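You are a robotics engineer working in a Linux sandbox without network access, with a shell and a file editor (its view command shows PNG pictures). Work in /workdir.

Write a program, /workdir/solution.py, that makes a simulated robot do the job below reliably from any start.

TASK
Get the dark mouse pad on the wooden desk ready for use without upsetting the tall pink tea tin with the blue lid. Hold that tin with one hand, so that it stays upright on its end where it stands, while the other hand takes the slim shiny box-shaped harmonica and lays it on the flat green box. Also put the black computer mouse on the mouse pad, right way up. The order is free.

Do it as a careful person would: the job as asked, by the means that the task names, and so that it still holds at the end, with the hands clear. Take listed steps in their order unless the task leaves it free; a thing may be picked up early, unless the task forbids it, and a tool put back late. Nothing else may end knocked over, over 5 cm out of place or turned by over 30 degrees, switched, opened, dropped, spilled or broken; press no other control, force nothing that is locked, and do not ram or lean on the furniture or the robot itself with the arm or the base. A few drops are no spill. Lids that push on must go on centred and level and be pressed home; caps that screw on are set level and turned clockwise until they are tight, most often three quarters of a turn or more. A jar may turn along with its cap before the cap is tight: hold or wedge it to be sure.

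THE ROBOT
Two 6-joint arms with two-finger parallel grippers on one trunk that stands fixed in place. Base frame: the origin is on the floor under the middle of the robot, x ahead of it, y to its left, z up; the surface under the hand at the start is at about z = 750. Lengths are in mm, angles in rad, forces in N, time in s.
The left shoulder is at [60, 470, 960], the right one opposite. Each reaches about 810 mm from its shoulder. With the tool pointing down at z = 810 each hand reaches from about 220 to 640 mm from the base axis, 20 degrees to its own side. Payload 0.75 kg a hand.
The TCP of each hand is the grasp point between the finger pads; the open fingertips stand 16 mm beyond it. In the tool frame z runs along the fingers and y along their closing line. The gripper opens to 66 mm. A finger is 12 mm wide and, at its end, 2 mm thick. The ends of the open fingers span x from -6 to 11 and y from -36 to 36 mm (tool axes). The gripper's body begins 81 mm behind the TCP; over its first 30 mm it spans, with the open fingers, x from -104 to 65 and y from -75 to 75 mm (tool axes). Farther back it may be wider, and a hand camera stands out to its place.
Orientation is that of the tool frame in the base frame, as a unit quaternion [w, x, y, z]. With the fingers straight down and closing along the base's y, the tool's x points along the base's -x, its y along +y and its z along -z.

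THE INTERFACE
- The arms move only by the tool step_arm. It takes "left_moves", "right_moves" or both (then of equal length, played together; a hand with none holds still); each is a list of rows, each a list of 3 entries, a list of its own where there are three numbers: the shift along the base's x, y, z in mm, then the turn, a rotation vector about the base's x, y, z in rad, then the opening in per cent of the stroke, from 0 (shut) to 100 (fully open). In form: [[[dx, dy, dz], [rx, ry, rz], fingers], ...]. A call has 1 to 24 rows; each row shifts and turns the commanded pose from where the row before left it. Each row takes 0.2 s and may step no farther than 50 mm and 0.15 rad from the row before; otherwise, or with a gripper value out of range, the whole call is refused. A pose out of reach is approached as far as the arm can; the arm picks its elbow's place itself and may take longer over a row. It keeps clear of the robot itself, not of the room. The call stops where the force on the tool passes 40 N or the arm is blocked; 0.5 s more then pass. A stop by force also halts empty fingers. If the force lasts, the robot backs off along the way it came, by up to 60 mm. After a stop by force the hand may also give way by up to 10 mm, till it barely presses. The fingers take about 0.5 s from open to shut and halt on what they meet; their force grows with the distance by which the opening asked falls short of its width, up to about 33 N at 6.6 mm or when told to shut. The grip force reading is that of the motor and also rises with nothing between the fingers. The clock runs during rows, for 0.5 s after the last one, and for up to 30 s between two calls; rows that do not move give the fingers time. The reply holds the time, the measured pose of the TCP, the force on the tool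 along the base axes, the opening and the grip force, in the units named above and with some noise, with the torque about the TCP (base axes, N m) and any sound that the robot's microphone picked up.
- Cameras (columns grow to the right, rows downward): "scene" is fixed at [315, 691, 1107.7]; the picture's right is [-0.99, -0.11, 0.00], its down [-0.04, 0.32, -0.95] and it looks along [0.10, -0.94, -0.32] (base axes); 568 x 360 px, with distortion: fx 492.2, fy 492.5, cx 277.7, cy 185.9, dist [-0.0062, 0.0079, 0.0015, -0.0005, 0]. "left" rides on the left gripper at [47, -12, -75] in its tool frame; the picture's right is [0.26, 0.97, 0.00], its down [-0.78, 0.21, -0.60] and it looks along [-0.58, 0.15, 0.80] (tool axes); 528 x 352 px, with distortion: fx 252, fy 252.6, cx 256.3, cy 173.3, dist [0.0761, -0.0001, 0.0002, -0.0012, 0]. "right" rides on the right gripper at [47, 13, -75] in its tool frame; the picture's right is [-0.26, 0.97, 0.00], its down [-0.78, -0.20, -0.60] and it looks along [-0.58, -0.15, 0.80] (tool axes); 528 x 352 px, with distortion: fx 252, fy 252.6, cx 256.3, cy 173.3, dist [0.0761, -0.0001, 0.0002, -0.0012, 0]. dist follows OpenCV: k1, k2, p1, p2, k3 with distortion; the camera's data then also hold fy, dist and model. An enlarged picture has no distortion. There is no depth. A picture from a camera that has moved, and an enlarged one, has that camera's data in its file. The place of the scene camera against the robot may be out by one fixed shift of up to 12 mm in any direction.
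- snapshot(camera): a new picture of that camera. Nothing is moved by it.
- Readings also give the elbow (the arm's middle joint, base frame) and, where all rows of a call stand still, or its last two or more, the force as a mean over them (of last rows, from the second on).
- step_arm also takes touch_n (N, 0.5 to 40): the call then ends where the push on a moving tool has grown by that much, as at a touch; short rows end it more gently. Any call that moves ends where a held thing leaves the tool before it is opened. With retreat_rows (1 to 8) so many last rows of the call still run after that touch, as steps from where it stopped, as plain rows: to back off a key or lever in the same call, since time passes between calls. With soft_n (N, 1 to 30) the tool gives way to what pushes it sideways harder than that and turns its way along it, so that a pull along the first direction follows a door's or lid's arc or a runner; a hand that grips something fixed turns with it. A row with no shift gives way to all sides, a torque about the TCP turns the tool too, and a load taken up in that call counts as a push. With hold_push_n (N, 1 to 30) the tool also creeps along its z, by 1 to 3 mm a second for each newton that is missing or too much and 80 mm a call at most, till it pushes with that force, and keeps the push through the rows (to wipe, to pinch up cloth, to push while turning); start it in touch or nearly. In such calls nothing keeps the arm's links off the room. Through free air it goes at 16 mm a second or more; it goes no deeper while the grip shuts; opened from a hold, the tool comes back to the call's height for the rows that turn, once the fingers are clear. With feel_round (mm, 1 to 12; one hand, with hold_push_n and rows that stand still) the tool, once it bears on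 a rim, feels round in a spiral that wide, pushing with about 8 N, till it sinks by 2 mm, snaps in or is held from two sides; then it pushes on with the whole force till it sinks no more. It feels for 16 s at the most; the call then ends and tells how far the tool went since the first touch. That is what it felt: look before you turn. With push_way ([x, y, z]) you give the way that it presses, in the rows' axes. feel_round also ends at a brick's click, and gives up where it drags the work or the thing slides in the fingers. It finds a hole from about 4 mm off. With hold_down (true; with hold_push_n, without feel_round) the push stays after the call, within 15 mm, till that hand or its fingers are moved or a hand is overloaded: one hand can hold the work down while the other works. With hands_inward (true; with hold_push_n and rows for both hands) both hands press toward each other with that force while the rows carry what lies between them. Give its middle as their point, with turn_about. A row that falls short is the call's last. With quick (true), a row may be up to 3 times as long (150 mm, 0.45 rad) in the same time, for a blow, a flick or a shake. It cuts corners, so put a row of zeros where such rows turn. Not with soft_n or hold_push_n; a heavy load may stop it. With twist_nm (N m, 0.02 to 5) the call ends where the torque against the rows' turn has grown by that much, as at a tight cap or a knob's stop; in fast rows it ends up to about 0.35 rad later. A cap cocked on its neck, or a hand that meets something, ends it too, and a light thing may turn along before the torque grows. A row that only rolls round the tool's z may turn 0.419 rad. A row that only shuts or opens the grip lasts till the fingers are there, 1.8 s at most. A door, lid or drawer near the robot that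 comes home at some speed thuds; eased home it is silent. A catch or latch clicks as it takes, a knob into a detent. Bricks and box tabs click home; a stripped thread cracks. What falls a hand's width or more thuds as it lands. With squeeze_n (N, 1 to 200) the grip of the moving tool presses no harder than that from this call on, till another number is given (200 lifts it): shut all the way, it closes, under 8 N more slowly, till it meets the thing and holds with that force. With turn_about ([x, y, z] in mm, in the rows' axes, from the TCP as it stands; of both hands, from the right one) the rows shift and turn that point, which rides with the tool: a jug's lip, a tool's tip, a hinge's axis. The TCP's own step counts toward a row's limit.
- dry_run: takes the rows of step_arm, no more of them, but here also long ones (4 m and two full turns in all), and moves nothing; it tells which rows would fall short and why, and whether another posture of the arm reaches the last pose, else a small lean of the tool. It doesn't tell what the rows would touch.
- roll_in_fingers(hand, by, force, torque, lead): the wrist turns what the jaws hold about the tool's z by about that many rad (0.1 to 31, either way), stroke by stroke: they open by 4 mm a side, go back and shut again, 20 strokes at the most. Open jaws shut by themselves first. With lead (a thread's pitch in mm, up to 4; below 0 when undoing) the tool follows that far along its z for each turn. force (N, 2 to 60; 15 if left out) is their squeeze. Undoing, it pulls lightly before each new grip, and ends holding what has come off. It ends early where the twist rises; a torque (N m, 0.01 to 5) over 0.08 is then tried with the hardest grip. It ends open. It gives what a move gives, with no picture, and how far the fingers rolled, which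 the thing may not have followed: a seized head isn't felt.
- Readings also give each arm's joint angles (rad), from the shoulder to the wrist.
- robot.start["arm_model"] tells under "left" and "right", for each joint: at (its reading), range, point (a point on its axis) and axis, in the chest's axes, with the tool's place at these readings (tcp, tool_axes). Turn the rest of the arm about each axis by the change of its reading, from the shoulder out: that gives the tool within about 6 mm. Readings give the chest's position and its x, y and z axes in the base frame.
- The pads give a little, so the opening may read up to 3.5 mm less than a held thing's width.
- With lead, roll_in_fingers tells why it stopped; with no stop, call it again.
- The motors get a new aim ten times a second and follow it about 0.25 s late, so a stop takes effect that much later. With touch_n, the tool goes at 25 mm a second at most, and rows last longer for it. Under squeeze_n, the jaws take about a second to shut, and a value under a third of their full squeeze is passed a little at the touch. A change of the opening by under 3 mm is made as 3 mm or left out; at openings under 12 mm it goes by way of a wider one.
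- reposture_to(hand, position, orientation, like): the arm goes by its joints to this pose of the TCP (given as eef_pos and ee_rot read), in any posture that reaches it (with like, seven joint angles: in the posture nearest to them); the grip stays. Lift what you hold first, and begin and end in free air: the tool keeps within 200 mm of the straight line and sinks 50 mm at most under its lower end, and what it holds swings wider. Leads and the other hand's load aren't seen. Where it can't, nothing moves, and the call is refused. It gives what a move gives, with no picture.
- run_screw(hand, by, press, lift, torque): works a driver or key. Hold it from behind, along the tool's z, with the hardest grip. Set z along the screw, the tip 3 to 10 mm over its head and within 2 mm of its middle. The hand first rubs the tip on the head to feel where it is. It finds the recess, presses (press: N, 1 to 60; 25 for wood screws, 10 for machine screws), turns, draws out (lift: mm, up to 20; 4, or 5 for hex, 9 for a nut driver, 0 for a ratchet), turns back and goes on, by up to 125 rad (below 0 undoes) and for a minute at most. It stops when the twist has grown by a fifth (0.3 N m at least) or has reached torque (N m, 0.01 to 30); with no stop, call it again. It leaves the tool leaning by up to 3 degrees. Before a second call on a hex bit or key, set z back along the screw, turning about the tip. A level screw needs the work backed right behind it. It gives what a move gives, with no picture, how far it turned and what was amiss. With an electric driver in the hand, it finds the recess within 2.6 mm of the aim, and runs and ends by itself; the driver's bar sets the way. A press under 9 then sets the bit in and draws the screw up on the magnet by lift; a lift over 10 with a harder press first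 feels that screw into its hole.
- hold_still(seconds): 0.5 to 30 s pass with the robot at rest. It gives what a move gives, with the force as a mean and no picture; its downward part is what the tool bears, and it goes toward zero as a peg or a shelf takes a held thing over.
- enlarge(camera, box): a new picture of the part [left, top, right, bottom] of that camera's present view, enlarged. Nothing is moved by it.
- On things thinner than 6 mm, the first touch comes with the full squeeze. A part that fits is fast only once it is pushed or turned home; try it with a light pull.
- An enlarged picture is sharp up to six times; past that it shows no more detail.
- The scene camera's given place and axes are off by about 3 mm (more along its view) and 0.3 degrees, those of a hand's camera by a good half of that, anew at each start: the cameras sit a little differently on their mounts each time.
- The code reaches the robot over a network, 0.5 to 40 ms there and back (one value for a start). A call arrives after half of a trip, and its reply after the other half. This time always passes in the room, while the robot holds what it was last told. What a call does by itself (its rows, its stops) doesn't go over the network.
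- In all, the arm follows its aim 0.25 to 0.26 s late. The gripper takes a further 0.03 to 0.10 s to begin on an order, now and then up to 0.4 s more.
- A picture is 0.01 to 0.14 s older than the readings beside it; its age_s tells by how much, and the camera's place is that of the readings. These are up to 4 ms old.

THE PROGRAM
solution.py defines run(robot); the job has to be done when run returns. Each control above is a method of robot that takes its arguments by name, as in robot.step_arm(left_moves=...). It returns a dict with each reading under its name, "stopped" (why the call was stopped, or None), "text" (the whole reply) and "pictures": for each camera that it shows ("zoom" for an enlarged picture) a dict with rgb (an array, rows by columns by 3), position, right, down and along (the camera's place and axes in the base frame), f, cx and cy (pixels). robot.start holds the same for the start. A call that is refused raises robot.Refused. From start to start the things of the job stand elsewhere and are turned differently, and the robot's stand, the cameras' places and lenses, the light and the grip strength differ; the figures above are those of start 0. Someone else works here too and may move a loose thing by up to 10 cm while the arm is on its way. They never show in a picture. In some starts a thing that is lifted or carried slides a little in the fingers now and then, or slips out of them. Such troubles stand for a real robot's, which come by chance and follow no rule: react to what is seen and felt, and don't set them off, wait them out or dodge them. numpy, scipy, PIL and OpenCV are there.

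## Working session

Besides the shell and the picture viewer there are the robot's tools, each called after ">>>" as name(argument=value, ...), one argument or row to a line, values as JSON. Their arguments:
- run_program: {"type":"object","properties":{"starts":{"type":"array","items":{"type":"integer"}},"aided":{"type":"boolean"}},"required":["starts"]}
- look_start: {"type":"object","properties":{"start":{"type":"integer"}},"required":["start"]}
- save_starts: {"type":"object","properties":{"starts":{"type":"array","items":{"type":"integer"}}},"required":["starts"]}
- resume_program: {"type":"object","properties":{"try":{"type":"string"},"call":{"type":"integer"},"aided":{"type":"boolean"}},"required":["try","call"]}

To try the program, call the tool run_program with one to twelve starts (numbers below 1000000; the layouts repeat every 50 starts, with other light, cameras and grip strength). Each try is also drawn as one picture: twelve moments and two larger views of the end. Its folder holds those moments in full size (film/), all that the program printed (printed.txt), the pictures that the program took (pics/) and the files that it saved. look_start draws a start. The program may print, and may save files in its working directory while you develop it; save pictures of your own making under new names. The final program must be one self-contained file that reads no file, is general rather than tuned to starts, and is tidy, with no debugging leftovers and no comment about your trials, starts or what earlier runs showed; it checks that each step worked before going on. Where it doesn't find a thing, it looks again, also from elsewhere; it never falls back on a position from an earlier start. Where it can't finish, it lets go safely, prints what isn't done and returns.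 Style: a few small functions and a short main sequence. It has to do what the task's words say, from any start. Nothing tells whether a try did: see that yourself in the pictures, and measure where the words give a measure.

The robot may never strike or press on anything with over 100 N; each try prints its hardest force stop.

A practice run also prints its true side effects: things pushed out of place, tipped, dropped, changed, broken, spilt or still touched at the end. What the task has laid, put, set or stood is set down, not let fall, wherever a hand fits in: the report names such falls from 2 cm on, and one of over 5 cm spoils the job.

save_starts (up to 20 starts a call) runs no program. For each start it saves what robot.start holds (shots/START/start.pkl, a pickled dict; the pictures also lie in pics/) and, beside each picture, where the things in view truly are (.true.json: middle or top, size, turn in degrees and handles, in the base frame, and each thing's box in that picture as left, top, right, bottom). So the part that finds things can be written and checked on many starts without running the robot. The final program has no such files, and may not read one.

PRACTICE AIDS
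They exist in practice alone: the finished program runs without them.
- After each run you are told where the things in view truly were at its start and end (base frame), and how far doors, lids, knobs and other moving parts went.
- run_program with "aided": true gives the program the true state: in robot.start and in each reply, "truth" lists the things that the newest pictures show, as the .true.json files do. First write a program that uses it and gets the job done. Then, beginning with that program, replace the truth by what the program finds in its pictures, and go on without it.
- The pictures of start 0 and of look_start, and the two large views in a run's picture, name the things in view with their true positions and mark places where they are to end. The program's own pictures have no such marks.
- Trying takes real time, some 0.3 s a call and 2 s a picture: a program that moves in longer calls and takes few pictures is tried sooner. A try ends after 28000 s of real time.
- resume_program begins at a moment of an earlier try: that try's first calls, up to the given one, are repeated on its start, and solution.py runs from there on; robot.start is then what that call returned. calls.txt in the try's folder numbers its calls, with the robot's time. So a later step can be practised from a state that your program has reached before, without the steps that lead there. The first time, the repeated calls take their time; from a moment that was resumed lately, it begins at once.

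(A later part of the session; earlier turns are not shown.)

```bash
cd /workdir; cat src/p5_skills.py
```

```text
# ---------------------------------------------------------------- holding the tin

def crowding(arm, q, places, wanted, **options):
    """The cost of postures (first axis: stages of a move) that are close to things or stretched out."""
    return (np.maximum(wanted - arm.clearance(q, places, low=True, **options).min(0), 0)**2 / 8
            + 8 * np.maximum(.8 - q[..., 2].min(0), 0))


TIN_SPAN = 54.


def tin_grip(place, v, back=0, up=0):
    """The tin is wider than the gripper opens, so one fingertip goes on its lid and one against its wall.

    v holds the wall, the lean toward it, the lean along it and the side of the camera.
    """
    wall, lean, sideways, flip = v.T
    facing = rot(2, place[3] + np.pi / 2 * np.floor(wall))
    R = facing @ rot(1, -lean) @ rot(0, sideways) @ rot(2, np.sign(flip) * np.pi / 2) @ DOWN
    half, corner = TIN_SPAN / 2 + 1, 6 * np.abs(np.sin(sideways))
    inward = half * np.cos(lean) - corner * np.sin(lean) - SIZE['tin'][0] / 2 + 1.5 - back
    height = SIZE['tin'][2] - half * np.sin(lean) + corner * np.cos(lean) + up
    return R, place[:3] + apply(facing, np.stack([inward, 0 * inward, height], -1)) - R @ FINGERTIP


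def plan_tin_grip(desk):
    """Chooses a grip on the tin that leaves the right hand room at the harmonica."""
    v, _ = plan_grasp(desk, 'harmonica', desk.places['harmonica'], other_q=REST['left'])
    taking = joints_for('right', *grasp_pose('harmonica', desk.places['harmonica'], v, up=20))

    def cost(v):
        q = np.stack([joints_for('left', *tin_grip(desk.places['tin'], v, *away)) for away in ((0, 0), (45, 55))])
        return (crowding(desk.left, q, desk.without('tin'), 25, other_q=REST['right'])
                + crowding(desk.left, q[:1], desk.without('tin'), 50, other_q=taking) / 10
                + ((v[:, 1] - .62) / .15)**2 + (v[:, 2] / .4)**2)

    best, least = optimise(cost, [0, .5, -.8, -1], [3.99, .85, .8, 1], 2500)
    note('tin grip', best, least)
    return best


def hold_tin(desk):
    """Steadies the tin with the left hand and leaves that hand pressing on it."""
    arm = desk.left
    desk.right.travel(REST['right'], desk.places)
    for _ in range(4):
        v = plan_tin_grip(desk)
        arm.travel(joints_for('left', *tin_grip(desk.places['tin'], v, 45, 55)), desk.places)
        if desk.still_there('tin', View(arm)):
            arm.opening = TIN_SPAN
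            arm.settle(*tin_grip(desk.places['tin'], v, 10, 20), 3)
            arm.settle(*tin_grip(desk.places['tin'], v, 5, 9), 2)
            arm.follow([joints_for('left', *tin_grip(desk.places['tin'], v, 0, 5))], 3)
            sunk = arm.press(18)
            note('pressed', sunk, arm.pose()[1] - tin_grip(desk.places['tin'], v)[1], arm.read('wrist_force'), arm.read('grip_width'))
            arm.grip(TIN_SPAN - 10, squeeze_n=7)
            off = arm.pose()[1] - tin_grip(desk.places['tin'], v)[1]
            note('held', off, arm.read('wrist_force'), arm.read('grip_width'), arm.read('finger_force'))
            if sunk < 13 and length(off) < 10 and arm.read('finger_force') > 2:
                return
            let_go_of_tin(desk)
        desk.find_again('tin', arm)
    raise Trouble('the tin could not be held')


def let_go_of_tin(desk):
    arm = desk.left
    arm.grip(STROKE)
    R, p = arm.pose()
    arm.settle(R, p + 25 * UP - 12 * R[:, 2], 6)
    arm.settle(R, p + 50 * UP - 30 * R[:, 2], 8)


# ---------------------------------------------------------------- picking up

# The range of a grasp (the camera's side, pitch, roll, skew, place along the thing), and its usual spread.
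# The mouse is widest at its base, and is taken there, level, just behind its side buttons.
GRASPS = {'harmonica': ([-1, -1.1, -.35, -.4, -32], [1, 1.1, .35, .4, 32], [np.inf, .7, .2, .25, 25]),
          'mouse': ([-1, -1, -.15, -.02, -13], [1, 1, .02, .02, -12], [np.inf, .6, .08, .25, np.inf])}
OPENING = {'harmonica': 48., 'mouse': STROKE}


def grasp_pose(name, place, v, up=0, back=0):
    """The tool's pose across a thing; higher up it keeps a little to the left, clear of the mouse's side buttons."""
    flip, pitch, roll, skew, along = v.T
    across = rot(2, place[..., 3] + skew)
    R = across @ rot(0, roll) @ rot(1, pitch) @ rot(2, np.pi * (flip > 0)) @ DOWN
    half = OPENING[name] / 2 + 1
    tips = np.stack([-8 * np.sin(pitch), up / 10 - np.sign(roll) * half * (1 - np.cos(roll)),
                     2.5 + (half + 2) * np.abs(np.sin(roll)) + 6 * np.abs(np.sin(pitch)) + up], -1)
    middle = place[..., :3] + along[..., None] * rot(2, place[..., 3])[..., 0]
    return R, middle + apply(across, tips) - R @ FINGERTIP - back * R[..., 2]


def plan_grasp(desk, name, place, effort=(3000, 8), **options):
    """The best grasp of a thing at place, and its cost."""
    low, high, usual = GRASPS[name]

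    def cost(v):
        q = np.stack([joints_for('right', *grasp_pose(name, place, v, *away)) for away in ((0, 0), (30, 0), (25, 50))])
        return crowding(desk.right, q, desk.without(name), 12, opening=OPENING[name], **options) + ((v / usual)**2).sum(1)

    return optimise(cost, low, high, *effort)


# Where along a thing it may be pushed (the mouse: behind its buttons).
PUSH_POINTS = {'harmonica': (-38, -18, 18, 38), 'mouse': (-38, -20)}


def pushed(name, place, along, angle):
    """Where a thing gets that is turned by a push across it: it pivots about a point beyond its middle."""
    pivot = -(.3 * SIZE[name][0])**2 / along
    return place + np.r_[pivot * (rot(2, place[3]) - rot(2, place[3] + angle))[:, 0], angle]


def push_pose(name, place, along, angle, w, share, gap=0, up=0):
    """The pose of the shut fingers at a share of a push; w holds their azimuth, lean, roll and height."""
    place, side, R = pushed(name, place, along, share * angle), -np.sign(along * angle), aimed(*w.T[:3])
    overhang = np.arctan2(R[..., 2] @ rot(2, place[3])[:, 1] * side, -R[..., 2, 2]) + .27
    slope = np.tan(np.clip(overhang, 0, 1.2))[..., None]
    apart = np.abs(SHAPE[name][:, 0] - along)
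    section = SHAPE[name][apart < apart.min() + 8]
    rise = section[:, 2] - w[..., 3:]
    flank = (section[:, 1] + np.where(rise > 0, slope, 1) * rise + 4 * np.hypot(1, slope)).max(-1)
    tip = np.stack(np.broadcast_arrays(along, side * (flank + gap), w[..., 3] + up), -1)
    return R, placed(tip, place) - R @ FINGERTIP


def plan_push(desk, name, along, angle):
    """The best way to turn a thing by an angle, and the cost of that with the grasp that is to follow."""
    place, rest = desk.places[name], desk.without(name)

    def cost(w):
        stages = ((0, 10, 45), (0, 10), (.5,), (1,))
        q = np.stack([joints_for('right', *push_pose(name, place, along, angle, w, *stage)) for stage in stages])
        return crowding(desk.right, q, rest, 10, opening=0) + w[:, 1]**2 + (w[:, 3] / 20)**2

    way = [pushed(name, place, along, share * angle) for share in (0, .3, .6, 1)]
    gaps = [room_distance(placed(core(name)[:, :3], at), rest).min() - SIZE[name][1] / 2 for at in way]
    total = max(min(gaps[0], 14) - min(gaps), 0)**2 / 8 + angle**2
    if total > 12:
        return np.inf, None
    w, least = optimise(cost, [-1.5, 0, -4, 8], [2, 1.1, 4, .6 * SIZE[name][2]], 600, 5)
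    if total + least > 12:
        return np.inf, None
    return total + least + hardship(plan_grasp(desk, name, way[-1], (600, 4))[1]), (along, angle, w)


def hardship(cost):
    return 4 * np.log1p(cost / 3)


def approach(desk, name, pose):
    """Brings the open right hand to a pose over a thing; tells whether the thing is still there."""
    desk.right.opening = STROKE
    desk.right.travel(joints_for('right', *pose), desk.places)
    desk.right.settle(*pose, 8)
    return desk.still_there(name, View(desk.right))


def back_off(arm, opening):
    """Opens the fingers and lifts them clear."""
    arm.grip(opening)
    arm.load = NO_LOAD
    R, p = arm.pose()
    arm.settle(R, p + 50 * UP, 8, 10)


def push(desk, name, along, angle, w):
    arm = desk.right

    def pose(*stage):
        return push_pose(name, desk.places[name], along, angle, w, *stage)

    if approach(desk, name, pose(0, 10, 45)):
        arm.grip(0, squeeze_n=10)
        arm.settle(*pose(0, 10, 22), 4)
        if arm.settle(*pose(0, 10), 2.5, 8):
            arm.follow([joints_for('right', *pose(*stage)) for stage in [*np.linspace(0, 1, 8)[:, None], (1, 8)]], 6)
            desk.places[name] = pushed(name, desk.places[name], along, angle)
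        back_off(arm, 0)
        arm.grip(STROKE)


def holds(arm, name):
    return .8 * SIZE[name][1] < arm.read('grip_width') < min(1.25 * SIZE[name][1], STROKE - 1)


def grasp(desk, name, v):
    """Takes a thing with the right hand; tells whether it is held."""
    arm = desk.right
    if not approach(desk, name, grasp_pose(name, desk.places[name], v, 25, 50)):
        return False
    arm.opening = OPENING[name]
    arm.settle(*grasp_pose(name, desk.places[name], v, 30), 3)
    arm.settle(*grasp_pose(name, desk.places[name], v, 18), 2, 8)
    down = arm.settle(*grasp_pose(name, desk.places[name], v, 1), 3, 5)
    arm.press(7 if name == 'mouse' else 1)
    note('down', (arm.pose()[1] - grasp_pose(name, desk.places[name], v)[1]) @ rot(2, desk.places[name][3]), arm.read('wrist_force'))
    if down:
        arm.grip(0, squeeze_n=28)
        note('closed', arm.read('grip_width'), arm.read('finger_force'))
        if holds(arm, name):
            desk.places[name] = desk.places[name] + (0, 0, 0, v[3])
            return True
    back_off(arm, OPENING[name])
    return False


def pick(desk, name):
    """Grasps a thing, or turns it first if it lies badly for the hand; tells whether it is held."""
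    v, cost = plan_grasp(desk, name, desk.places[name])
    note('grasp', name, v, cost)
    if cost > 7:
        total, best = min((plan_push(desk, name, along, way * angle) for along in PUSH_POINTS[name]
                           for way in (1, -1) for angle in (.35, .6, .85, 1.1)), key=lambda plan: plan[0])
        note('shove', best, total)
        if total < hardship(cost) or (best and cost > 16):
            push(desk, name, *best)
            return False
    if cost > 16:
        raise Trouble(f'the {name} lies where the hand cannot take it')
    return grasp(desk, name, v)


# ---------------------------------------------------------------- carrying and setting down

HOVER = 15


class Load:
    """A thing in the right hand; it is carried level and low."""

    def __init__(self, desk, name):
        self.desk, self.name, self.arm, self.origin = desk, name, desk.right, desk.places[name]
        R, p = self.arm.pose()
        self.R, self.p = rot(2, -self.origin[3]) @ R, rot(2, -self.origin[3]) @ (p - self.origin[:3])
        self.arm.load = np.array([(4, *(ball[:3] - self.p) @ self.R, ball[3]) for ball in core(name)])

    def place(self):
        R, p = self.arm.pose()
        M = R @ self.R.T
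        return np.r_[p - M @ self.p, np.arctan2(M[1, 0], M[0, 0])]

    def tool(self, place):
        turned = rot(2, place[..., 3])
        return turned @ self.R, place[..., :3] + turned @ self.p

    def plan(self, start, support):
        """A way over the desk that ends above a free spot of the support (on the box: along a diagonal)."""
        under, rest = self.desk.places[support], self.desk.without(self.name, support)
        free = (np.array(SIZE[support][:2]) - 150).clip(0) / 2
        top = under[2] + SIZE[support][2]

        def ways(v):
            end = np.c_[placed(v[:, :3], under)[:, :2], np.full(len(v), top + HOVER), start[3] + v[:, 2]]
            via = (start + end) / 2 + v[:, 3:]
            return np.concatenate([np.linspace(start + 0 * end, via, 6), np.linspace(via, end, 6)[1:]])

        def cost(v):
            way = ways(v)
            q = joints_for('right', *self.tool(np.concatenate([way, way[-1:] - (0, 0, HOVER, 0)])))
            opening = OPENING[self.name]
            return (crowding(self.arm, q[2:], rest, 16, opening=opening) + crowding(self.arm, q[1:2], rest, 8, opening=opening)
                    + crowding(self.arm, q[-1:], rest, 35, opening=opening) / 20 + (np.diff(q, axis=0)**2).sum((0, 2))
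                    + length(v[:, :2]) / 60 + length(v[:, 3:5]) / 100 + v[:, 5] / 12
                    + 8 * (support == 'box') * np.cos(2 * (way[-1, :, 3] - under[3]))**2)

        best, least = optimise(cost, [*-free, -3.3, -150, -150, 0, -1], [*free, 3.3, 150, 150, 40, 1], 1000)
        note('carry', best, least)
        if least > 40:
            raise Trouble(f'there is no way for the {self.name} to the {support}')
        return ways(best[None])[:, 0]

    def carry(self, support):
        """Goes to above the support as last seen; gives the place over it, or None if the thing has slipped."""
        start = np.r_[self.place()[:2], self.desk.places[support][2] + SIZE[support][2] + HOVER, self.place()[3]]
        way = self.plan(start, support)
        for stretch, pace in ((way[:1], 8), (way[1:], 18)):
            self.arm.follow(joints_for('right', *self.tool(densely([self.place(), *stretch], 4))), pace)
            if not holds(self.arm, self.name):
                return None
        self.arm.settle(*self.tool(way[-1]), 5)
        return way[-1]

    def set_down(self, xy_yaw=None):
        """Lowers the thing onto what is under it and lets go."""
        x, y, yaw = self.place()[[0, 1, 3]] if xy_yaw is None else xy_yaw
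        place = np.array([x, y, self.desk.height_under(self.name, (x, y)), yaw])
        if holds(self.arm, self.name):
            self.arm.settle(*self.tool(place + (0, 0, 6, 0)), 2.5, 8)
            self.arm.press(self.place()[2] - place[2] + 4)
        self.desk.places[self.name] = np.r_[self.place()[:2], place[2], self.place()[3]]
        note('set', self.place() - place, self.arm.read('wrist_force'), self.arm.read('grip_width'))
        back_off(self.arm, OPENING[self.name])


def put_on(desk, name, support):
    """Carries the held thing to the support, makes sure that this is still there, and sets the thing down."""
    load, goal = Load(desk, name), None
    del desk.places[name]
    try:
        for _ in range(3):
            above = load.carry(support)
            if above is None:
                break
            view = View(load.arm)
            note('in hand', fit(name, load.place(), [view], desk.without(support), 12), load.place(), load.arm.read('grip_width'))
            before = desk.places[support]
            if support == 'pad' or desk.still_there(support, view):
                goal = (above + desk.places[support] - before)[[0, 1, 3]]
                break
            q = load.arm.joints()
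            desk.find_again(support, load.arm)
            load.arm.travel(q, desk.places)
    finally:
        load.set_down(goal)


def lies_on(desk, name, support):
    """Whether the thing, as last seen, lies well within its support, and a new look confirms the support's place."""
    def within():
        own = (desk.places[name][:3] - desk.places[support][:3]) @ rot(2, desk.places[support][3])
        return (np.abs(own[:2]) < np.array(SIZE[support][:2]) / 2 - {'box': 30, 'pad': 55}[support]).all()

    if within():
        desk.locate(support)
    return within()


def bring(desk, name, support):
    """Brings a thing onto its support, looking again and starting over after a miss or a slip."""
    for _ in range(8):
        if pick(desk, name):
            put_on(desk, name, support)
        desk.locate(name)
        if lies_on(desk, name, support):
            return
    raise Trouble(f'the {name} could not be brought onto the {support}')


def move_harmonica(desk):
    hold_tin(desk)
    try:
        bring(desk, 'harmonica', 'box')
    finally:
        desk.left.reading = desk.right.reading
        note('tin after', desk.left.pose()[1], desk.left.read('wrist_force'), desk.left.read('grip_width'), desk.left.read('finger_force'))
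        let_go_of_tin(desk)
        desk.left.travel(REST['left'], desk.places)


def run(robot):
    desk = Desk(robot)
    desk.survey()
    for job in (move_harmonica, lambda desk: bring(desk, 'mouse', 'pad')):
        try:
            job(desk)
        except Trouble as trouble:
            print('Not done:', trouble)
    desk.right.travel(REST['right'], desk.places)
```

```bash
cd /workdir; cat src/p3_vision.py src/p4_survey.py
```

```text
# ---------------------------------------------------------------- finding things in pictures

def slab(name, corner, heights):
    """Corner points of a block with rounded upright edges."""
    angles = np.linspace(0, np.pi / 2, 5)
    quarter = np.array(SIZE[name][:2]) / 2 - corner + corner * np.c_[np.cos(angles), np.sin(angles)]
    return np.array([(sx * x, sy * y, z) for x, y in quarter for sx in (1, -1) for sy in (1, -1) for z in heights])


def mouse_shell():
    """Points on the mouse, front toward +x, from (x, half width, height) of its cross sections."""
    sections = [(-58.5, 4, 7), (-56, 12, 14), (-50, 20, 23), (-42, 25.3, 30), (-32, 28.5, 35), (-20, 29.8, 38),
                (-8, 29.5, 38), (8, 28.5, 37), (26, 27, 33), (44, 25.3, 26), (53, 24, 21), (58.5, 18, 15)]
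    profile = [(1, .02), (1, .14), (.97, .45), (.85, .7), (.63, .9), (0, 1)]
    return np.array([(x, side * y * half, z * top) for x, half, top in sections for y, z in profile for side in (1, -1)])


SHAPE = {'pad': slab('pad', 9, [2]), 'box': slab('box', 1, [0, 11]), 'tin': slab('tin', 15, [1, 115]),
         'harmonica': slab('harmonica', 2, [2, 18]), 'mouse': mouse_shell()}
RIM_HEIGHT = {'pad': 2, 'box': 9, 'tin': 112, 'harmonica': 14, 'mouse': 14}
# Weights on the logarithms of red, green and blue that make a thing stand out from the desk and the pad.
TINT = {'pad': (-1.3, 0, .2), 'box': (-2, 2, 0), 'tin': (-1.2, 0, 1.4), 'harmonica': (-1.4, 0, 1.6),
        'mouse': (-1.5, 0, .7)}
TINT_ON_BOX = (2.5, -2.5, 0)
FINGER = np.array([(x, y, z) for z, xs, ys in ((18, (-3, 12), (-1, 4)), (-58, (-30, 30), (5, 30)))
                   for x in xs for y in ys], float)


def sample(image, pixels):
    flat = pixels.reshape(len(pixels), -1, 2).astype(np.float32)
    return cv2.remap(image, flat, None, cv2.INTER_LINEAR).reshape(pixels.shape[:-1] + image.shape[2:])


class View:
    """A new picture from a hand's camera."""

    def __init__(self, arm):
        picture = arm.robot.snapshot(camera=arm.side)['pictures'][arm.side]
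        self.arm, self.q = arm, arm.read_joints()
        self.focal, self.centre = np.array([picture['f'], picture.get('fy', picture['f'])]), [picture['cx'], picture['cy']]
        self.distortion = picture.get('dist', np.zeros(5))
        self.colour = np.log(cv2.GaussianBlur(picture['rgb'].astype(np.float32), (0, 0), .8) + 6)
        self.open = np.zeros(self.colour.shape[:2], np.float32)
        self.open[2:-2, 2:-2] = 1
        R, p = arm.pose()
        for side in (1, -1):
            finger = (FINGER + (0, arm.read('grip_width') / 2, 0)) * (1, side, 1)
            cv2.fillConvexPoly(self.open, cv2.convexHull(self.project(p + finger @ R.T).astype(np.int32)), 0)

    def camera(self, error=None):
        error = self.arm.error if error is None else error
        R, p = tool_pose(self.arm.side, self.q + error[:6])
        return R @ turn(error[6:9]) @ self.arm.mount[0], p + R @ (self.arm.mount[1] + error[9:])

    def project(self, points, error=None):
        R, eye = self.camera(error)
        ahead = (points - eye) @ R
        flat = ahead[..., :2] / np.maximum(ahead[..., 2:], 1)
        square = np.minimum((flat**2).sum(-1, keepdims=True), 2)
        return flat * (1 + self.distortion[0] * square + self.distortion[1] * square**2) * self.focal + self.centre

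    def shows(self, points, blockers):
        """Which points are in the picture and hidden neither by the fingers nor by the blockers."""
        seen = sample(self.open, self.project(points)) > .99
        if blockers:
            rays = points + np.geomspace(.01, .9, 14)[:, None, None] * (self.camera()[1] - points)
            seen &= room_distance(rays, blockers).min(0) > 2
        return seen

    def tinted(self, name, height):
        return self.colour @ np.float32(TINT_ON_BOX if height >= BOX_TOP else TINT[name])


def rim(flat, points, spacing):
    """Evenly spaced points round the hull of flat, with the hull's outward normals there."""
    hull = cv2.convexHull(flat.astype(np.float32), returnPoints=False).ravel()
    hull = np.r_[hull, hull[0]]
    sides = np.diff(flat[hull], axis=0)
    run = np.r_[0, np.cumsum(length(sides))]
    at = np.linspace(0, run[-1], int(np.clip(run[-1] / spacing, 24, 160)), endpoint=False)
    along = sides[np.searchsorted(run, at, 'right') - 1]
    return (np.array([np.interp(at, run, column) for column in points[hull].T]).T,
            along[:, ::-1] * (1, -1) / length(along)[:, None])


class Outline:
    """The visible outline of a thing in a view, and the contrast across it when moved out by OFFSETS pixels."""
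    OFFSETS = np.arange(-50, 50.1, .5)

    def __init__(self, view, name, place, places):
        R, eye = view.camera()
        ahead = (placed(SHAPE[name], place) - eye) @ R
        points, normals = rim(view.focal * ahead[:, :2] / np.maximum(ahead[:, 2:], 1), SHAPE[name], 5)
        blockers = {other: at for other, at in places.items() if other != name}
        seen = view.shows(placed(points, place), blockers) & (ahead[:, 2].min() > 20)
        self.view, self.points, self.normals, self.share = view, points[seen], normals[seen], seen.mean()
        self.pixels = view.project(placed(self.points, place))
        if seen.any():
            lines = self.pixels[:, None] + self.OFFSETS[:, None] * self.normals[:, None]
            tint, clear = sample(view.tinted(name, place[2]), lines), sample(view.open, lines) > .99
            step = (np.roll(tint, 3, 1) - np.roll(tint, -3, 1)) * np.roll(clear, 3, 1) * np.roll(clear, -3, 1)
            self.contrast = np.tanh(step / .5)

    def shift(self, place, error=None):
        """How many pixels outward the outline of a thing at place lies."""
        return ((self.view.project(placed(self.points, place), error) - self.pixels) * self.normals).sum(-1)

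    def edges(self, around, window):
        """The likeliest edge near the given offsets, and its strength."""
        weighted = self.contrast * np.exp(-.5 * ((self.OFFSETS - around[:, None]) / window)**2)
        return self.OFFSETS[weighted.argmax(1)], np.maximum(weighted.max(1), 0)


def outlines(name, place, views, places):
    return [line for line in (Outline(view, name, place, places) for view in views) if line.share > .12]


def fit(name, place, views, places, reach):
    """Moves place by up to about reach mm to where the outline has most contrast; gives it and that contrast."""
    quality = 0
    for span in (reach, reach / 3, 2):
        lines = outlines(name, place, views, places)
        if not lines:
            return place, 0
        steps = np.diag([1, 1, 0, 1.6 / SIZE[name][0]])[[0, 1, 3]]
        slopes = np.vstack([np.array([line.shift(place + step) for step in steps]).T for line in lines])
        contrast = cv2.GaussianBlur(np.vstack([line.contrast for line in lines]), (31, 1), .5 + span / 5)

        def cost(moves):
            columns = (moves @ slopes.T - Outline.OFFSETS[0]) * 2
            return -sample(contrast, np.dstack(np.broadcast_arrays(columns, np.arange(len(slopes))))).mean(1)

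        move, least = optimise(cost, [-span] * 3, [span] * 3, 800, 4)
        place, quality = place + move @ steps, -least
    return place, quality


def candidates(name, height, views, places, middle, half):
    """The likeliest places of a thing in a patch of desk, from the views laid flat at the height of its rim."""
    cell = 6 if name == 'pad' else 3
    border = int(length(np.array(SIZE[name][:2])) / 2 / cell) + 2
    axes = [m + cell * np.arange(-int(h / cell) - border, int(h / cell) + border + 1) for m, h in zip(middle, half)]
    grid = np.stack(np.meshgrid(*axes, [height + RIM_HEIGHT[name]], indexing='ij'), -1)[:, :, 0]
    total, count = 0, .5
    for view in views:
        pixels = view.project(grid)
        seen = cv2.erode(np.uint8(sample(view.open, pixels) > .99), np.ones((5, 5)))
        slope = np.array(np.gradient(cv2.GaussianBlur(sample(view.tinted(name, height), pixels), (0, 0), .7)))
        total, count = total + seen * slope / np.hypot(np.hypot(*slope), .15), count + seen
    slope = np.array([cv2.GaussianBlur(part / count, (0, 0), 1) for part in total])
    points, normals = rim(SHAPE[name][:, :2], SHAPE[name], 2 * cell)
    yaws = np.radians({'pad': np.arange(-9, 10, 3), 'box': np.arange(0, 90, 5), 'tin': np.arange(0, 90, 8),
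                       'harmonica': np.arange(0, 180, 6), 'mouse': np.arange(0, 360, 8)}[name])
    rows, columns = np.array(grid.shape[:2]) - 2 * border
    score = np.zeros((len(yaws), rows, columns))
    for layer, R in zip(score, rot(2, yaws)):
        for (i, j), normal in zip(np.rint((points @ R.T)[:, :2] / cell).astype(int) + border, normals @ R[:2, :2].T):
            layer -= np.tensordot(normal, slope[:, i:i + rows, j:j + columns], 1)
    found = []
    for _ in range(4):
        k, i, j = np.unravel_index(score.argmax(), score.shape)
        found.append(np.array([axes[0][i + border], axes[1][j + border], height, yaws[k]]))
        score[:, max(i - 6, 0):i + 7, max(j - 6, 0):j + 7] = -np.inf
    return found


def calibrate(arms, views, places):
    """Fits the arms' joint offsets, the cameras' mounts and the pad's place to the pad's edges in all views."""
    usual = np.tile(np.r_[np.full(6, .05), np.full(3, .005), np.full(3, 1.8)], 2)
    rough, _ = fit('pad', places['pad'], views[-1:], places, 45)
    for window in (5, 3, 1.5):
        pad, lines = places['pad'], outlines('pad', places['pad'], views, places)
        edges = [line.edges(line.shift(rough if window == 5 and line.view is views[-1] else pad), window)
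                 for line in lines]

        def misfit(v):
            errors = dict(zip(arms, np.split(v[:24] * usual, 2)))
            place = pad + (v[24], v[25], 0, v[26] / 100)
            gaps = np.concatenate([(line.shift(place, errors[line.view.arm]) - offset) * strength
                                   for line, (offset, strength) in zip(lines, edges)])
            return np.r_[gaps / (1 + (gaps / window * 2)**2)**.25 / 1.5, v[:24], v[24:26] / 100, place[3] / .02]

        v = least_squares(misfit, np.r_[np.concatenate([arm.error for arm in arms]) / usual, 0, 0, 0], max_nfev=12).x
        arms[0].error, arms[1].error = np.split(v[:24] * usual, 2)
        places['room'] = places['pad'] = pad + (v[24], v[25], 0, v[26] / 100)


# ---------------------------------------------------------------- looking

def aimed(azimuth, lean, roll):
    """Tool axes that lean from straight down toward an azimuth and are rolled about the vertical."""
    return rot(2, azimuth) @ rot(1, -lean) @ rot(2, roll - azimuth) @ DOWN


def viewpoint(arm, target, distance, wrist_roll, places):
    """Joint angles from which the camera sees target over the fingers, as steeply as may be."""
    sight = arm.mount[0] @ [0, -.33, .94]
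    blockers = {name: at for name, at in places.items() if name == 'room' or length(at[:2] - target[:2]) > 40}

    def joints(v):
        R = aimed(v[:, 0], v[:, 1], v[:, 2])
        eye = target - (R @ sight) * v[:, 3:]
        return joints_for(arm.side, R, eye - R @ arm.mount[1]), eye

    def cost(v):
        q, eye = joints(v)
        hidden = np.minimum(room_distance(np.linspace(eye, target, 10)[:-1], blockers).min(0) - 25, 0)
        return (np.minimum(arm.clearance(q, places) - 35, 0)**2 / 10 + hidden**2 / 100 + 10 * np.maximum(.85 - q[:, 2], 0)
                + 12 * (1 - (eye[:, 2] - target[2]) / v[:, 3]) + ((v[:, 3] - distance) / 60)**2
                + 2 * (q[:, 5] - wrist_roll)**2)

    best, _ = optimise(cost, [-4, 0, -4, .7 * distance], [4, 1, 4, 1.3 * distance])
    return joints(best[None])[0][0]


LOOKOUTS = [(aimed(way, .35, way), np.array([255., -100, 1080])) for way in (.5, .9, .1)]
REST = {'left': np.array([.2, -.7, 2.1, 0, 1.6, 0]), 'right': np.array([1., -.6, 2.1, 0, 1.6, 0])}
# Views of the pad, by point looked at (pad's frame), distance and roll of the wrist.
SURVEY = {'right': [((0, -40), 400, 1.4), ((-60, -230), 330, .6), ((20, -40), 330, -.6), ((0, -20), 400, -1.7),
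                    ((0, -200), 280, -2.6)],
          'left': [((0, 0), 400, 0), ((0, 20), 360, 1.5), ((0, 0), 330, -1.5)]}
PLAINLY_SEEN = {'pad': .4, 'box': .5, 'tin': .4, 'harmonica': .25, 'mouse': .3}


class Desk:
    """What the robot knows of the desk: where the things are, and the views that show them there."""

    def __init__(self, robot):
        self.left, self.right = Arm(robot, 'left'), Arm(robot, 'right')
        self.left.other, self.right.other = self.right, self.left
        self.places, self.views, self.sightings = {}, [], {}

    def without(self, *names):
        return {name: at for name, at in self.places.items() if name not in names}

    def height_under(self, name, xy):
        """The height of the surface that a thing at xy rests on."""
        for below, top in (('box', BOX_TOP), ('pad', PAD_TOP)):
            if name not in (below, 'pad') and below in self.places:
                if thing_distance(np.r_[xy, top - 1], below, self.places[below]) < 0:
                    return top
        return DESK

    def find_pad(self):
        for R, p in LOOKOUTS:
            self.right.follow([joints_for('right', R, p)])
            self.views = [View(self.right)]
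            place, quality = max((fit('pad', at, self.views, {}, 25)
                                  for at in candidates('pad', DESK, self.views, {}, (520, 80), (170, 260))),
                                 key=lambda found: found[1])
            if quality > PLAINLY_SEEN['pad']:
                self.places['room'] = self.places['pad'] = place
                return calibrate([self.left, self.right], self.views, self.places)
        raise Trouble('the mouse pad is not to be seen')

    def look_at(self, arm, target, distance, wrist_roll):
        arm.travel(viewpoint(arm, target, distance, wrist_roll, self.places), self.places)
        return View(arm)

    def plausible(self, name, place, views):
        """A thing is in no other, shows enough of its outline, and is not the stripe that is printed on the box."""
        rest = self.without(name)
        inside = name != 'pad' and room_distance(placed(core(name)[:, :3], place), rest).min() < 0
        stripe = place[2] >= BOX_TOP and abs(np.sin(2 * (place[3] - rest['box'][3]))) < .3
        return not (inside or stripe) and sum(line.share for line in outlines(name, place, views, rest)) > .6

    def search(self, name, views):
        """Searches the pad and the desk beside it; tells whether the thing was plainly seen."""
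        found, rest = [(None, 0)], self.without(name)
        for at in candidates(name, PAD_TOP, views, rest, self.places['room'][:2] + (-45, -85), (190, 250)):
            at[2] = self.height_under(name, at[:2])
            place, quality = fit(name, at, views, rest, 10)
            if self.plausible(name, place, views):
                found.append((place, quality))
        place, quality = max(found, key=lambda entry: entry[1])
        note(f'search {name}', place, quality, [round(float(f[1]), 2) for f in found])
        if quality > PLAINLY_SEEN[name]:
            self.places[name], self.sightings[name] = place, list(views)
        return quality > PLAINLY_SEEN[name]

    def survey(self):
        """Finds the pad, calibrates both arms on it and finds the things."""
        self.find_pad()
        for arm in (self.right, self.left):
            self.search('tin', self.views)
            arm.other.travel(REST[arm.other.side], self.places)
            for spot, distance, wrist_roll in SURVEY[arm.side]:
                self.views.append(self.look_at(arm, placed(np.r_[spot, 0.], self.places['pad']), distance, wrist_roll))
                calibrate([self.left, self.right], self.views, self.places)
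        for name in ('tin', 'box', 'mouse', 'harmonica'):
            if not self.search(name, self.views):
                self.find_again(name, self.right)

    def find_again(self, name, arm):
        """Looks for a thing afresh, first where it was last, then over the whole desk."""
        spots = [placed(np.r_[spot, 0.], self.places['room']) for spot in ((0, -20), (-50, -230))] * 2
        if name in self.places:
            spots = [self.places[name][:3]] * 2 + spots
        views = []
        for count, spot in enumerate(spots):
            views.append(self.look_at(arm, spot, 320, (-.8, .8, -2, 2)[count % 4]))
            if count % 2 and self.search(name, views):
                return
        raise Trouble(f'the {name} is not to be seen')

    def still_there(self, name, view):
        """Whether a close view shows the thing about where it was; if so, its place is refined."""
        before = self.places[name]
        place, quality = fit(name, before, [view], self.places, 12)
        note(f'close {name}', place - before, quality)
        if quality < PLAINLY_SEEN[name] or length(place[:2] - before[:2]) > 10:
            return False
        self.sightings[name] = self.sightings[name][-2:] + [view]
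        self.places[name] = fit(name, place, self.sightings[name], self.places, 4)[0]
        return True

    def locate(self, name):
        """Looks at a thing that has been moved, or searches for it if it is not where it should be."""
        self.sightings[name] = []
        view = self.look_at(self.right, self.places[name][:3], max(240, 1.4 * SIZE[name][0]), self.right.joints()[5])
        if not self.still_there(name, view):
            self.find_again(name, self.right)
```

```bash
cd /workdir; cat src/x0_log.py dev/fake.py dev/feas3.py dev/build.py dev/ed.py; ls dev runs
```

```text
# ---- development log
import pickle, time
np.set_printoptions(precision=2, suppress=True, linewidth=200)
LOG = {'views': [], 'notes': []}
def note(*a):
    LOG['notes'].append((len(LOG['views']), a)); open('notes.txt', 'a').write(' '.join(['[%d]' % len(LOG['views'])] + [('%.2f' % x if isinstance(x, (float, np.floating)) else str(x)) for x in a]) + '\n')
_init = View.__init__
def _logged(self, arm):
    robot = arm.robot; got = {}
    class Tap:
        def snapshot(s, camera):
            got['r'] = robot.snapshot(camera=camera); return got['r']
    arm.robot = Tap(); _init(self, arm); arm.robot = robot
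    LOG['views'].append((arm.side, arm.read_joints(), arm.other.read_joints(), float(arm.read('grip_width')), got['r']['pictures'][arm.side]))
    LOG.setdefault('state', []).append(({k: v.copy() for k, v in LOG['desk'].places.items()}, arm.error.copy(), got['r'].get('truth'), arm.reading['t']))
View.__init__ = _logged
_step = Arm.step
def _logstep(self, rows, **o):
    before = tool_pose(self.side, self.read_joints()); ok = _step(self, rows, **o); r = self.reading
    T = {t['name']: (t.get('centre', t.get('top')), t.get('yaw'), t.get('tilt')) for t in r.get('truth') or [] if t['name'] in ('tea tin', 'harmonica', 'wireless mouse', 'green string box', 'mouse pad')}
    T.update({t['name']: t['now'] for t in r.get('truth') or [] if abs(t.get('now', 0)) > .05})
    LOG.setdefault('steps', []).append(dict(side=self.side, t=r['t'], n=len(rows), shift=np.sum([a for a, b in rows], 0), spin=np.sum([b for a, b in rows], 0), before=before, after=tool_pose(self.side, self.read_joints()), pose=self.pose(), opening=self.opening, o=o, truth=T, views=len(LOG['views']),
        r={k: v for k, v in r.items() if k not in ('text', 'truth', 'pictures')}))
    if not ok: note('STOP', self.side, self.reading['t'], self.reading['stopped'][:100], self.read('wrist_force'), self.joints())
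    return ok
Arm.step = _logstep
_dinit = Desk.__init__
def _d(self, robot):
    _dinit(self, robot); LOG['desk'] = self
Desk.__init__ = _d
_run = run
def run(robot):
    try: _run(robot)
    except Trouble as e: print('TROUBLE', e); LOG['trouble'] = e
    finally:
        d = LOG['desk']
        pickle.dump((robot.start, None, None, LOG['views']), open('log.pkl', 'wb'))
        pickle.dump(LOG.get('steps'), open('steps.pkl', 'wb'))
        pickle.dump((LOG.get('state'), d.places, d.left.error, d.right.error), open('state.pkl', 'wb'))
"""Kinematic stand-in for the robot with flat-coloured pictures, to try the flow offline."""
import sys,os,numpy as np,time,cv2,traceback; sys.path.insert(0,'/workdir')
import solution as S
from lib import load,truth,padxy,STARTS,proj
from feas2 import places_of
COL={'pad':(85,55,45),'box':(50,120,60),'tin':(120,130,190),'harmonica':(200,200,200),'mouse':(35,30,32)}
class Fake:
    def __init__(s,n,P=None):
        s.start=load(n); s.r=dict(s.start); s.r['stopped']=None; s.P=P or places_of(truth(n),padxy(n)); s.P['room']=s.P['pad']; s.cmd={}; s.minc={}; s.rows=0; s.held=None
        s.mount={h:S.Arm(s,h).mount for h in S.SHOULDER}
    def q(s,h): return np.delete(s.r[h+'_joint angles'],2)*S.JOINT_SIGNS[h]
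    def step_arm(s,left_moves=None,right_moves=None,**k):
        s.r=dict(s.r)
        for h,m in(('left',left_moves),('right',right_moves)):
            if not m: continue
            Q=[s.q(h)]; s.cmd.setdefault(h,S.tool_pose(h,Q[0]))
            for d,w,g in m:
                assert np.linalg.norm(d)<=50 and np.linalg.norm(w)<=.15,(d,w)
                R,p=s.cmd[h]=S.turn(w)@s.cmd[h][0],s.cmd[h][1]+d; q=S.joints_for(h,R,p); q[1]=np.clip(Q[-1][1],q[1]-.022,q[1]+.022); s.rows+=1
                for _ in range(60):
                    R,p=S.tool_pose(h,q); tips=p+(S.FINGERTIP+[[0,g*.33,0],[0,-g*.33,0]])@R.T
                    if tips[:,2].min()>750 and not (h=='left' and S.thing_distance(tips[tips[:,2].argmax()],'tin',s.P['tin'])<0): break
                    q[1]-=.001
                d=p-S.tool_pose(h,Q[-1])[1]; Q.append(q); tip=p+R@S.FINGERTIP
                if h=='right' and g==0 and not s.held and hasattr(s,'push') or (h=='right' and g==0 and not s.held and s.r[h+'_grip_width']<5):
                    for n in('mouse','harmonica'):
                        for _ in range(30):
                            if S.thing_distance(tip*[1,1,0]+[0,0,s.P[n][2]+8],n,s.P[n])<4 and tip[2]<775:
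                                at=s.P[n]; u=np.array(d[:2])/(np.linalg.norm(d[:2])+1e-9); r=tip[:2]-at[:2]; a=r[0]*u[1]-r[1]*u[0]; c=.3*S.SIZE[n][0]
                                s.P[n]=at+np.r_[u*c*c,0,a]/(a*a+c*c)
            Q=np.array(Q); assert np.abs(np.diff(Q,axis=0)).max()<.5,np.abs(np.diff(Q,axis=0)).max()
            w=g*.66; s.r[h+'_finger_force']=5
            if h=='right':
                if g>0: s.held=None
                elif not s.held and s.r[h+'_grip_width']>30:
                    for n in('mouse','harmonica'):
                        if S.thing_distance(tip,n,s.P[n])<3: s.held=(n,R.T@S.rot(2,s.P[n][3]),R.T@(s.P[n][:3]-p))
                if s.held:
                    n,a,b=s.held; M=R@a; s.P[n]=np.r_[p+R@b,np.arctan2(M[1,0],M[0,0])]; w=S.SIZE[n][1]-1
            B=S.arm_balls(w); C=S.ball_centres(h,Q[1:],B); o='left' if h=='right' else 'right'; Bo=S.arm_balls(66); Co=S.ball_centres(o,s.q(o),Bo)
            for key,v in((h[0]+'room',S.room_distance(C,{k:v for k,v in s.P.items() if k=='room' or (k=='tin' and h=='right')})-B[:,4]),('arms',S.length(C[:,:,None]-Co)-B[:,4,None]-Bo[:,4])):
                if s.rows>8: s.minc[key]=min(s.minc.get(key,999),int(v.min()))
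            s.r[h+'_joint angles']=np.insert(Q[-1]*S.JOINT_SIGNS[h],2,0); s.r[h+'_grip_width']=w
        return s.r
    def hold_still(s,seconds): return s.r
    def snapshot(s,camera):
        R,p=S.tool_pose(camera,s.q(camera)); C=R@s.mount[camera][0]; pic=dict(s.start['pictures'][camera]); pic.update(position=p+R@s.mount[camera][1],right=C[:,0],down=C[:,1],along=C[:,2],dist=np.zeros(5))
        im=np.zeros((352,528,3),np.uint8)+np.uint8([170,110,65])
        for n in['pad','box']+sorted(['tin','mouse','harmonica'],key=lambda n:-S.length(s.P[n][:3]-pic['position'])):
            X=S.placed(S.SHAPE[n],s.P[n]); a=X[:,None]+np.linspace(0,1,9)[:,None,None,None]*(X-X[:,None]) if n=='pad' else X
            uv,z=proj(pic,a.reshape(-1,3)); uv=uv[z>15]
            if len(uv)>2: cv2.fillConvexPoly(im,cv2.convexHull(np.rint(uv*8).astype(np.int32)),COL[n],cv2.LINE_AA,3)
        pic['rgb']=im; return {'pictures':{camera:pic}}
def one(n,P=None):
    d=f'/tmp/fake{n}'; os.makedirs(d,exist_ok=True); os.chdir(d); open('notes.txt','w'); S.LOG.clear(); S.LOG.update(views=[],notes=[])
    f=Fake(n%50,P); t=time.time(); msg=''; said=[]; S.print=lambda *a:said.append(str(a[-1]))
    try: S.run(f); msg=' '.join(said)
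    except Exception as e: msg=repr(e) if isinstance(e,S.Trouble) else traceback.format_exc()[-500:]
    costs=' '.join('%s %.1f'%(a[0][:2],a[-1]) for k,a in S.LOG['notes'] if a[0] in('grasp','carry','tin grip','shove'))
    return '%2d %3.0fs rows %d views %d %s | %s | har %.0f mouse %s %s'%(n,time.time()-t,f.rows,len(S.LOG['views']),list(f.minc.values()),costs,S.length(f.P['harmonica'][:2]-f.P['box'][:2]),(f.P['mouse']-f.P['pad'])[:2].round(),msg)
if __name__=='__main__':
    import multiprocessing as mp
    with mp.Pool(2) as pool:
        for o in pool.imap(one,list(map(int,sys.argv[1:])) or STARTS): print(o,flush=True)
import sys,numpy as np,types,time,cv2; sys.path.insert(0,'/workdir')
import solution as S
from solution import *
from lib import load,truth,padxy,STARTS
from feas2 import places_of
S.note=lambda *a:None
def setq(arm,q): arm.reading={arm.side+'_joint angles':np.insert(q*JOINT_SIGNS[arm.side],2,0)}
def desk_of(n):
    d=Desk(types.SimpleNamespace(start=load(n))); d.places=places_of(truth(n),padxy(n)); d.places['room']=d.places['pad']
    setq(d.left,REST['left']); setq(d.right,REST['right']); return d
def one(n):
    d=desk_of(n); out={}
    v=plan_tin_grip(d); setq(d.left,joints_for('left',*tin_grip(d.places['tin'],v)))
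    for name in ('harmonica','mouse'):
        out[name]=[dict(d.places),[]]
        for _ in range(4):
            v,c=plan_grasp(d,name,d.places[name]); out[name][1].append(c)
            if c<7: break
            tot,best=min((plan_push(d,name,al,way*an) for al in PUSH_POINTS[name] for way in (1,-1) for an in (.35,.6,.85,1.1)),key=lambda p:p[0])
            if not(tot<hardship(c) or (best and c>16)): break
            out[name][1].append((tot,best)); d.places[name]=pushed(name,d.places[name],*best[:2])
        if name=='harmonica': setq(d.left,REST['left']); d.places['harmonica']=d.places['box']+(0,0,11,.785)
    return n,out
def top(P,name,w,label):
    im=np.full((300,330,3),255,np.uint8); px=lambda X:np.int32(np.c_[(300-X[:,1])/2,(800-X[:,0])/2])
    for lo,hi in BLOCKS: cv2.polylines(im,[px(placed(np.array([[lo[0],lo[1],0],[lo[0],hi[1],0],[hi[0],hi[1],0],[hi[0],lo[1],0]]),P['room']))],True,(160,160,160))
    for k,at in P.items():
        if k!='room': cv2.polylines(im,[cv2.convexHull(px(placed(SHAPE[k],at)))],True,(0,0,0))
    cv2.circle(im,tuple(px(placed(np.array([[40.,0,0]]),P[name]))[0]),2,(0,0,0),-1)
    at=P[name]
    for tot,b in w:
        for s in (0,1):
            R,p=push_pose(name,at,*b,s); cv2.polylines(im,[px(np.array([p+R@FINGERTIP,p-100*R[:,2]]))],False,(0,0,255))
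        at=pushed(name,at,*b[:2]); cv2.polylines(im,[cv2.convexHull(px(placed(SHAPE[name],at)))],True,(255,0,0))
    cv2.putText(im,label,(2,295),0,.45,(0,120,0)); return im
if __name__=='__main__':
    import multiprocessing as mp; from mont import mont; ims=[]
    with mp.Pool(2) as pool:
        for n,out in pool.imap(one,list(map(int,sys.argv[1:])) or STARTS):
            for name,(P,L) in out.items():
                if L[0]>7:
                    print(n,name[:3],*['%.0f'%x if np.isscalar(x) else '(%.0f: %d %.2f lean %.2f h %.0f)'%(x[0],*x[1][:2],x[1][2][1],x[1][2][3]) for x in L])
                    if len(L)!=3 or L[-1]>12: ims.append(top(P,name,L[1::2],'%d %s'%(n,name)))
    if ims: mont(ims[:10],'m1.png',cols=5,w=330,h=300)
import sys,glob
parts=sys.argv[2:]
open(sys.argv[1],'w').write(''.join(open(glob.glob(f'/workdir/src/{p}*.py')[0]).read() for p in parts))
def edit(p,*pairs):
    s=open('/workdir/'+p).read()
    for a,b in pairs:
        assert s.count(a)==1,(p,a,s.count(a)); s=s.replace(a,b)
    open('/workdir/'+p,'w').write(s)
dev:
__pycache__
a.txt
b.txt
build.py
ed.py
fake.py
feas.py
feas2.py
feas3.py
fit0.py
fit_005_start21.png
fit_005_start6.png
fitj.py
gt.py
hand.py
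kin.py
lib.py
m1.png
m2.png
mont.py
ortho.py
ortho_raw.npy
ov.py
ov2.py
ov3.py
plan0.py
plot.py
ref.npz
ref.py
shell.npy
shell.py
show.py
slack.py
steps.py
summ.py
vis.py

runs:
003_start4
004_start16
004_start21
004_start6
004_start7
005_start21
005_start6
006_start21
006_start6
007_start21
007_start6
008_start0
008_start28
009_start5
010_start5
011_start5
012_start10
012_start5
013_start10
013_start5
014_start10
014_start5
015_start10
015_start3
016_start3
017_start3
018_start10
018_start3
```

View /workdir/start0/pics/000_scene.png

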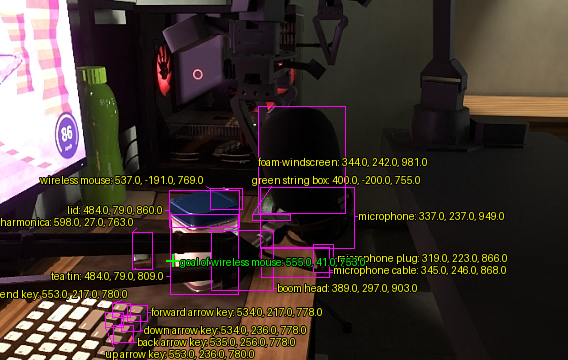

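```bash
cd /workdir; export OMP_NUM_THREADS=1 OPENBLAS_NUM_THREADS=1; python dev/build.py solution.py p1 p2 p3 p4 p5 x0; cd dev; timeout 500 python fake.py 3 5; cat steps.py show.py
```

```text
 3  23s rows 818 views 18 [10, 72, 49] | ti 0.0 gr 1.1 ca 3.9 gr 0.1 ca 2.1 | har 5 mouse [-55. -84.] 
 5  52s rows 999 views 24 [9, 98, 35] | ti 0.0 gr 0.1 ca 1.9 gr 109.8 sh 1.0 gr 8.6 sh 0.4 gr 0.0 ca 3.6 | har 5 mouse [-62. -93.] 
import pickle,sys,numpy as np
np.set_printoptions(precision=1,suppress=True,linewidth=200)
S=pickle.load(open(f'../runs/{sys.argv[1]}/steps.pkl','rb')); a,b=float(sys.argv[2]),float(sys.argv[3]); name=sys.argv[4] if len(sys.argv)>4 else 'tea tin'
for s in S:
    if a<=s['t']<=b:
        h=s['side']; r=s['r']
        print('%.0f'%s['t'],h[0],s['n'],'cmd',s['shift'],'got',s['after'][1]-s['before'][1],'F',r[h+'_wrist_force'],'w',r[h+'_grip_width'],r[h+'_finger_force'],s['truth'].get(name),'L',r['left_eef_pos'] if name=='tea tin' else '',*s['o'])
from vis import *
def loadstate(f):
    A,V,T=loadlog(f); st,P,le,re_=pickle.load(open(f'/workdir/runs/{f}/state.pkl','rb')); A[0].error,A[1].error=re_,le
    return A,V,T,st,P
if __name__=='__main__':
    f=sys.argv[1]; A,V,T,st,P=loadstate(f); idx=[int(x) for x in sys.argv[2:]] or range(9,len(V))
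    ims=[draw(V[i],st[i+1][0] if i+1<len(st) else P) for i in idx]
    c=3 if len(ims)<=9 else 4
    mont(ims,'m1.png',cols=min(c,len(ims)),w=528 if c==3 else 420,h=352 if c==3 else 280,labels=['%d t%.0f'%(i,st[i][3]) for i in idx])
```

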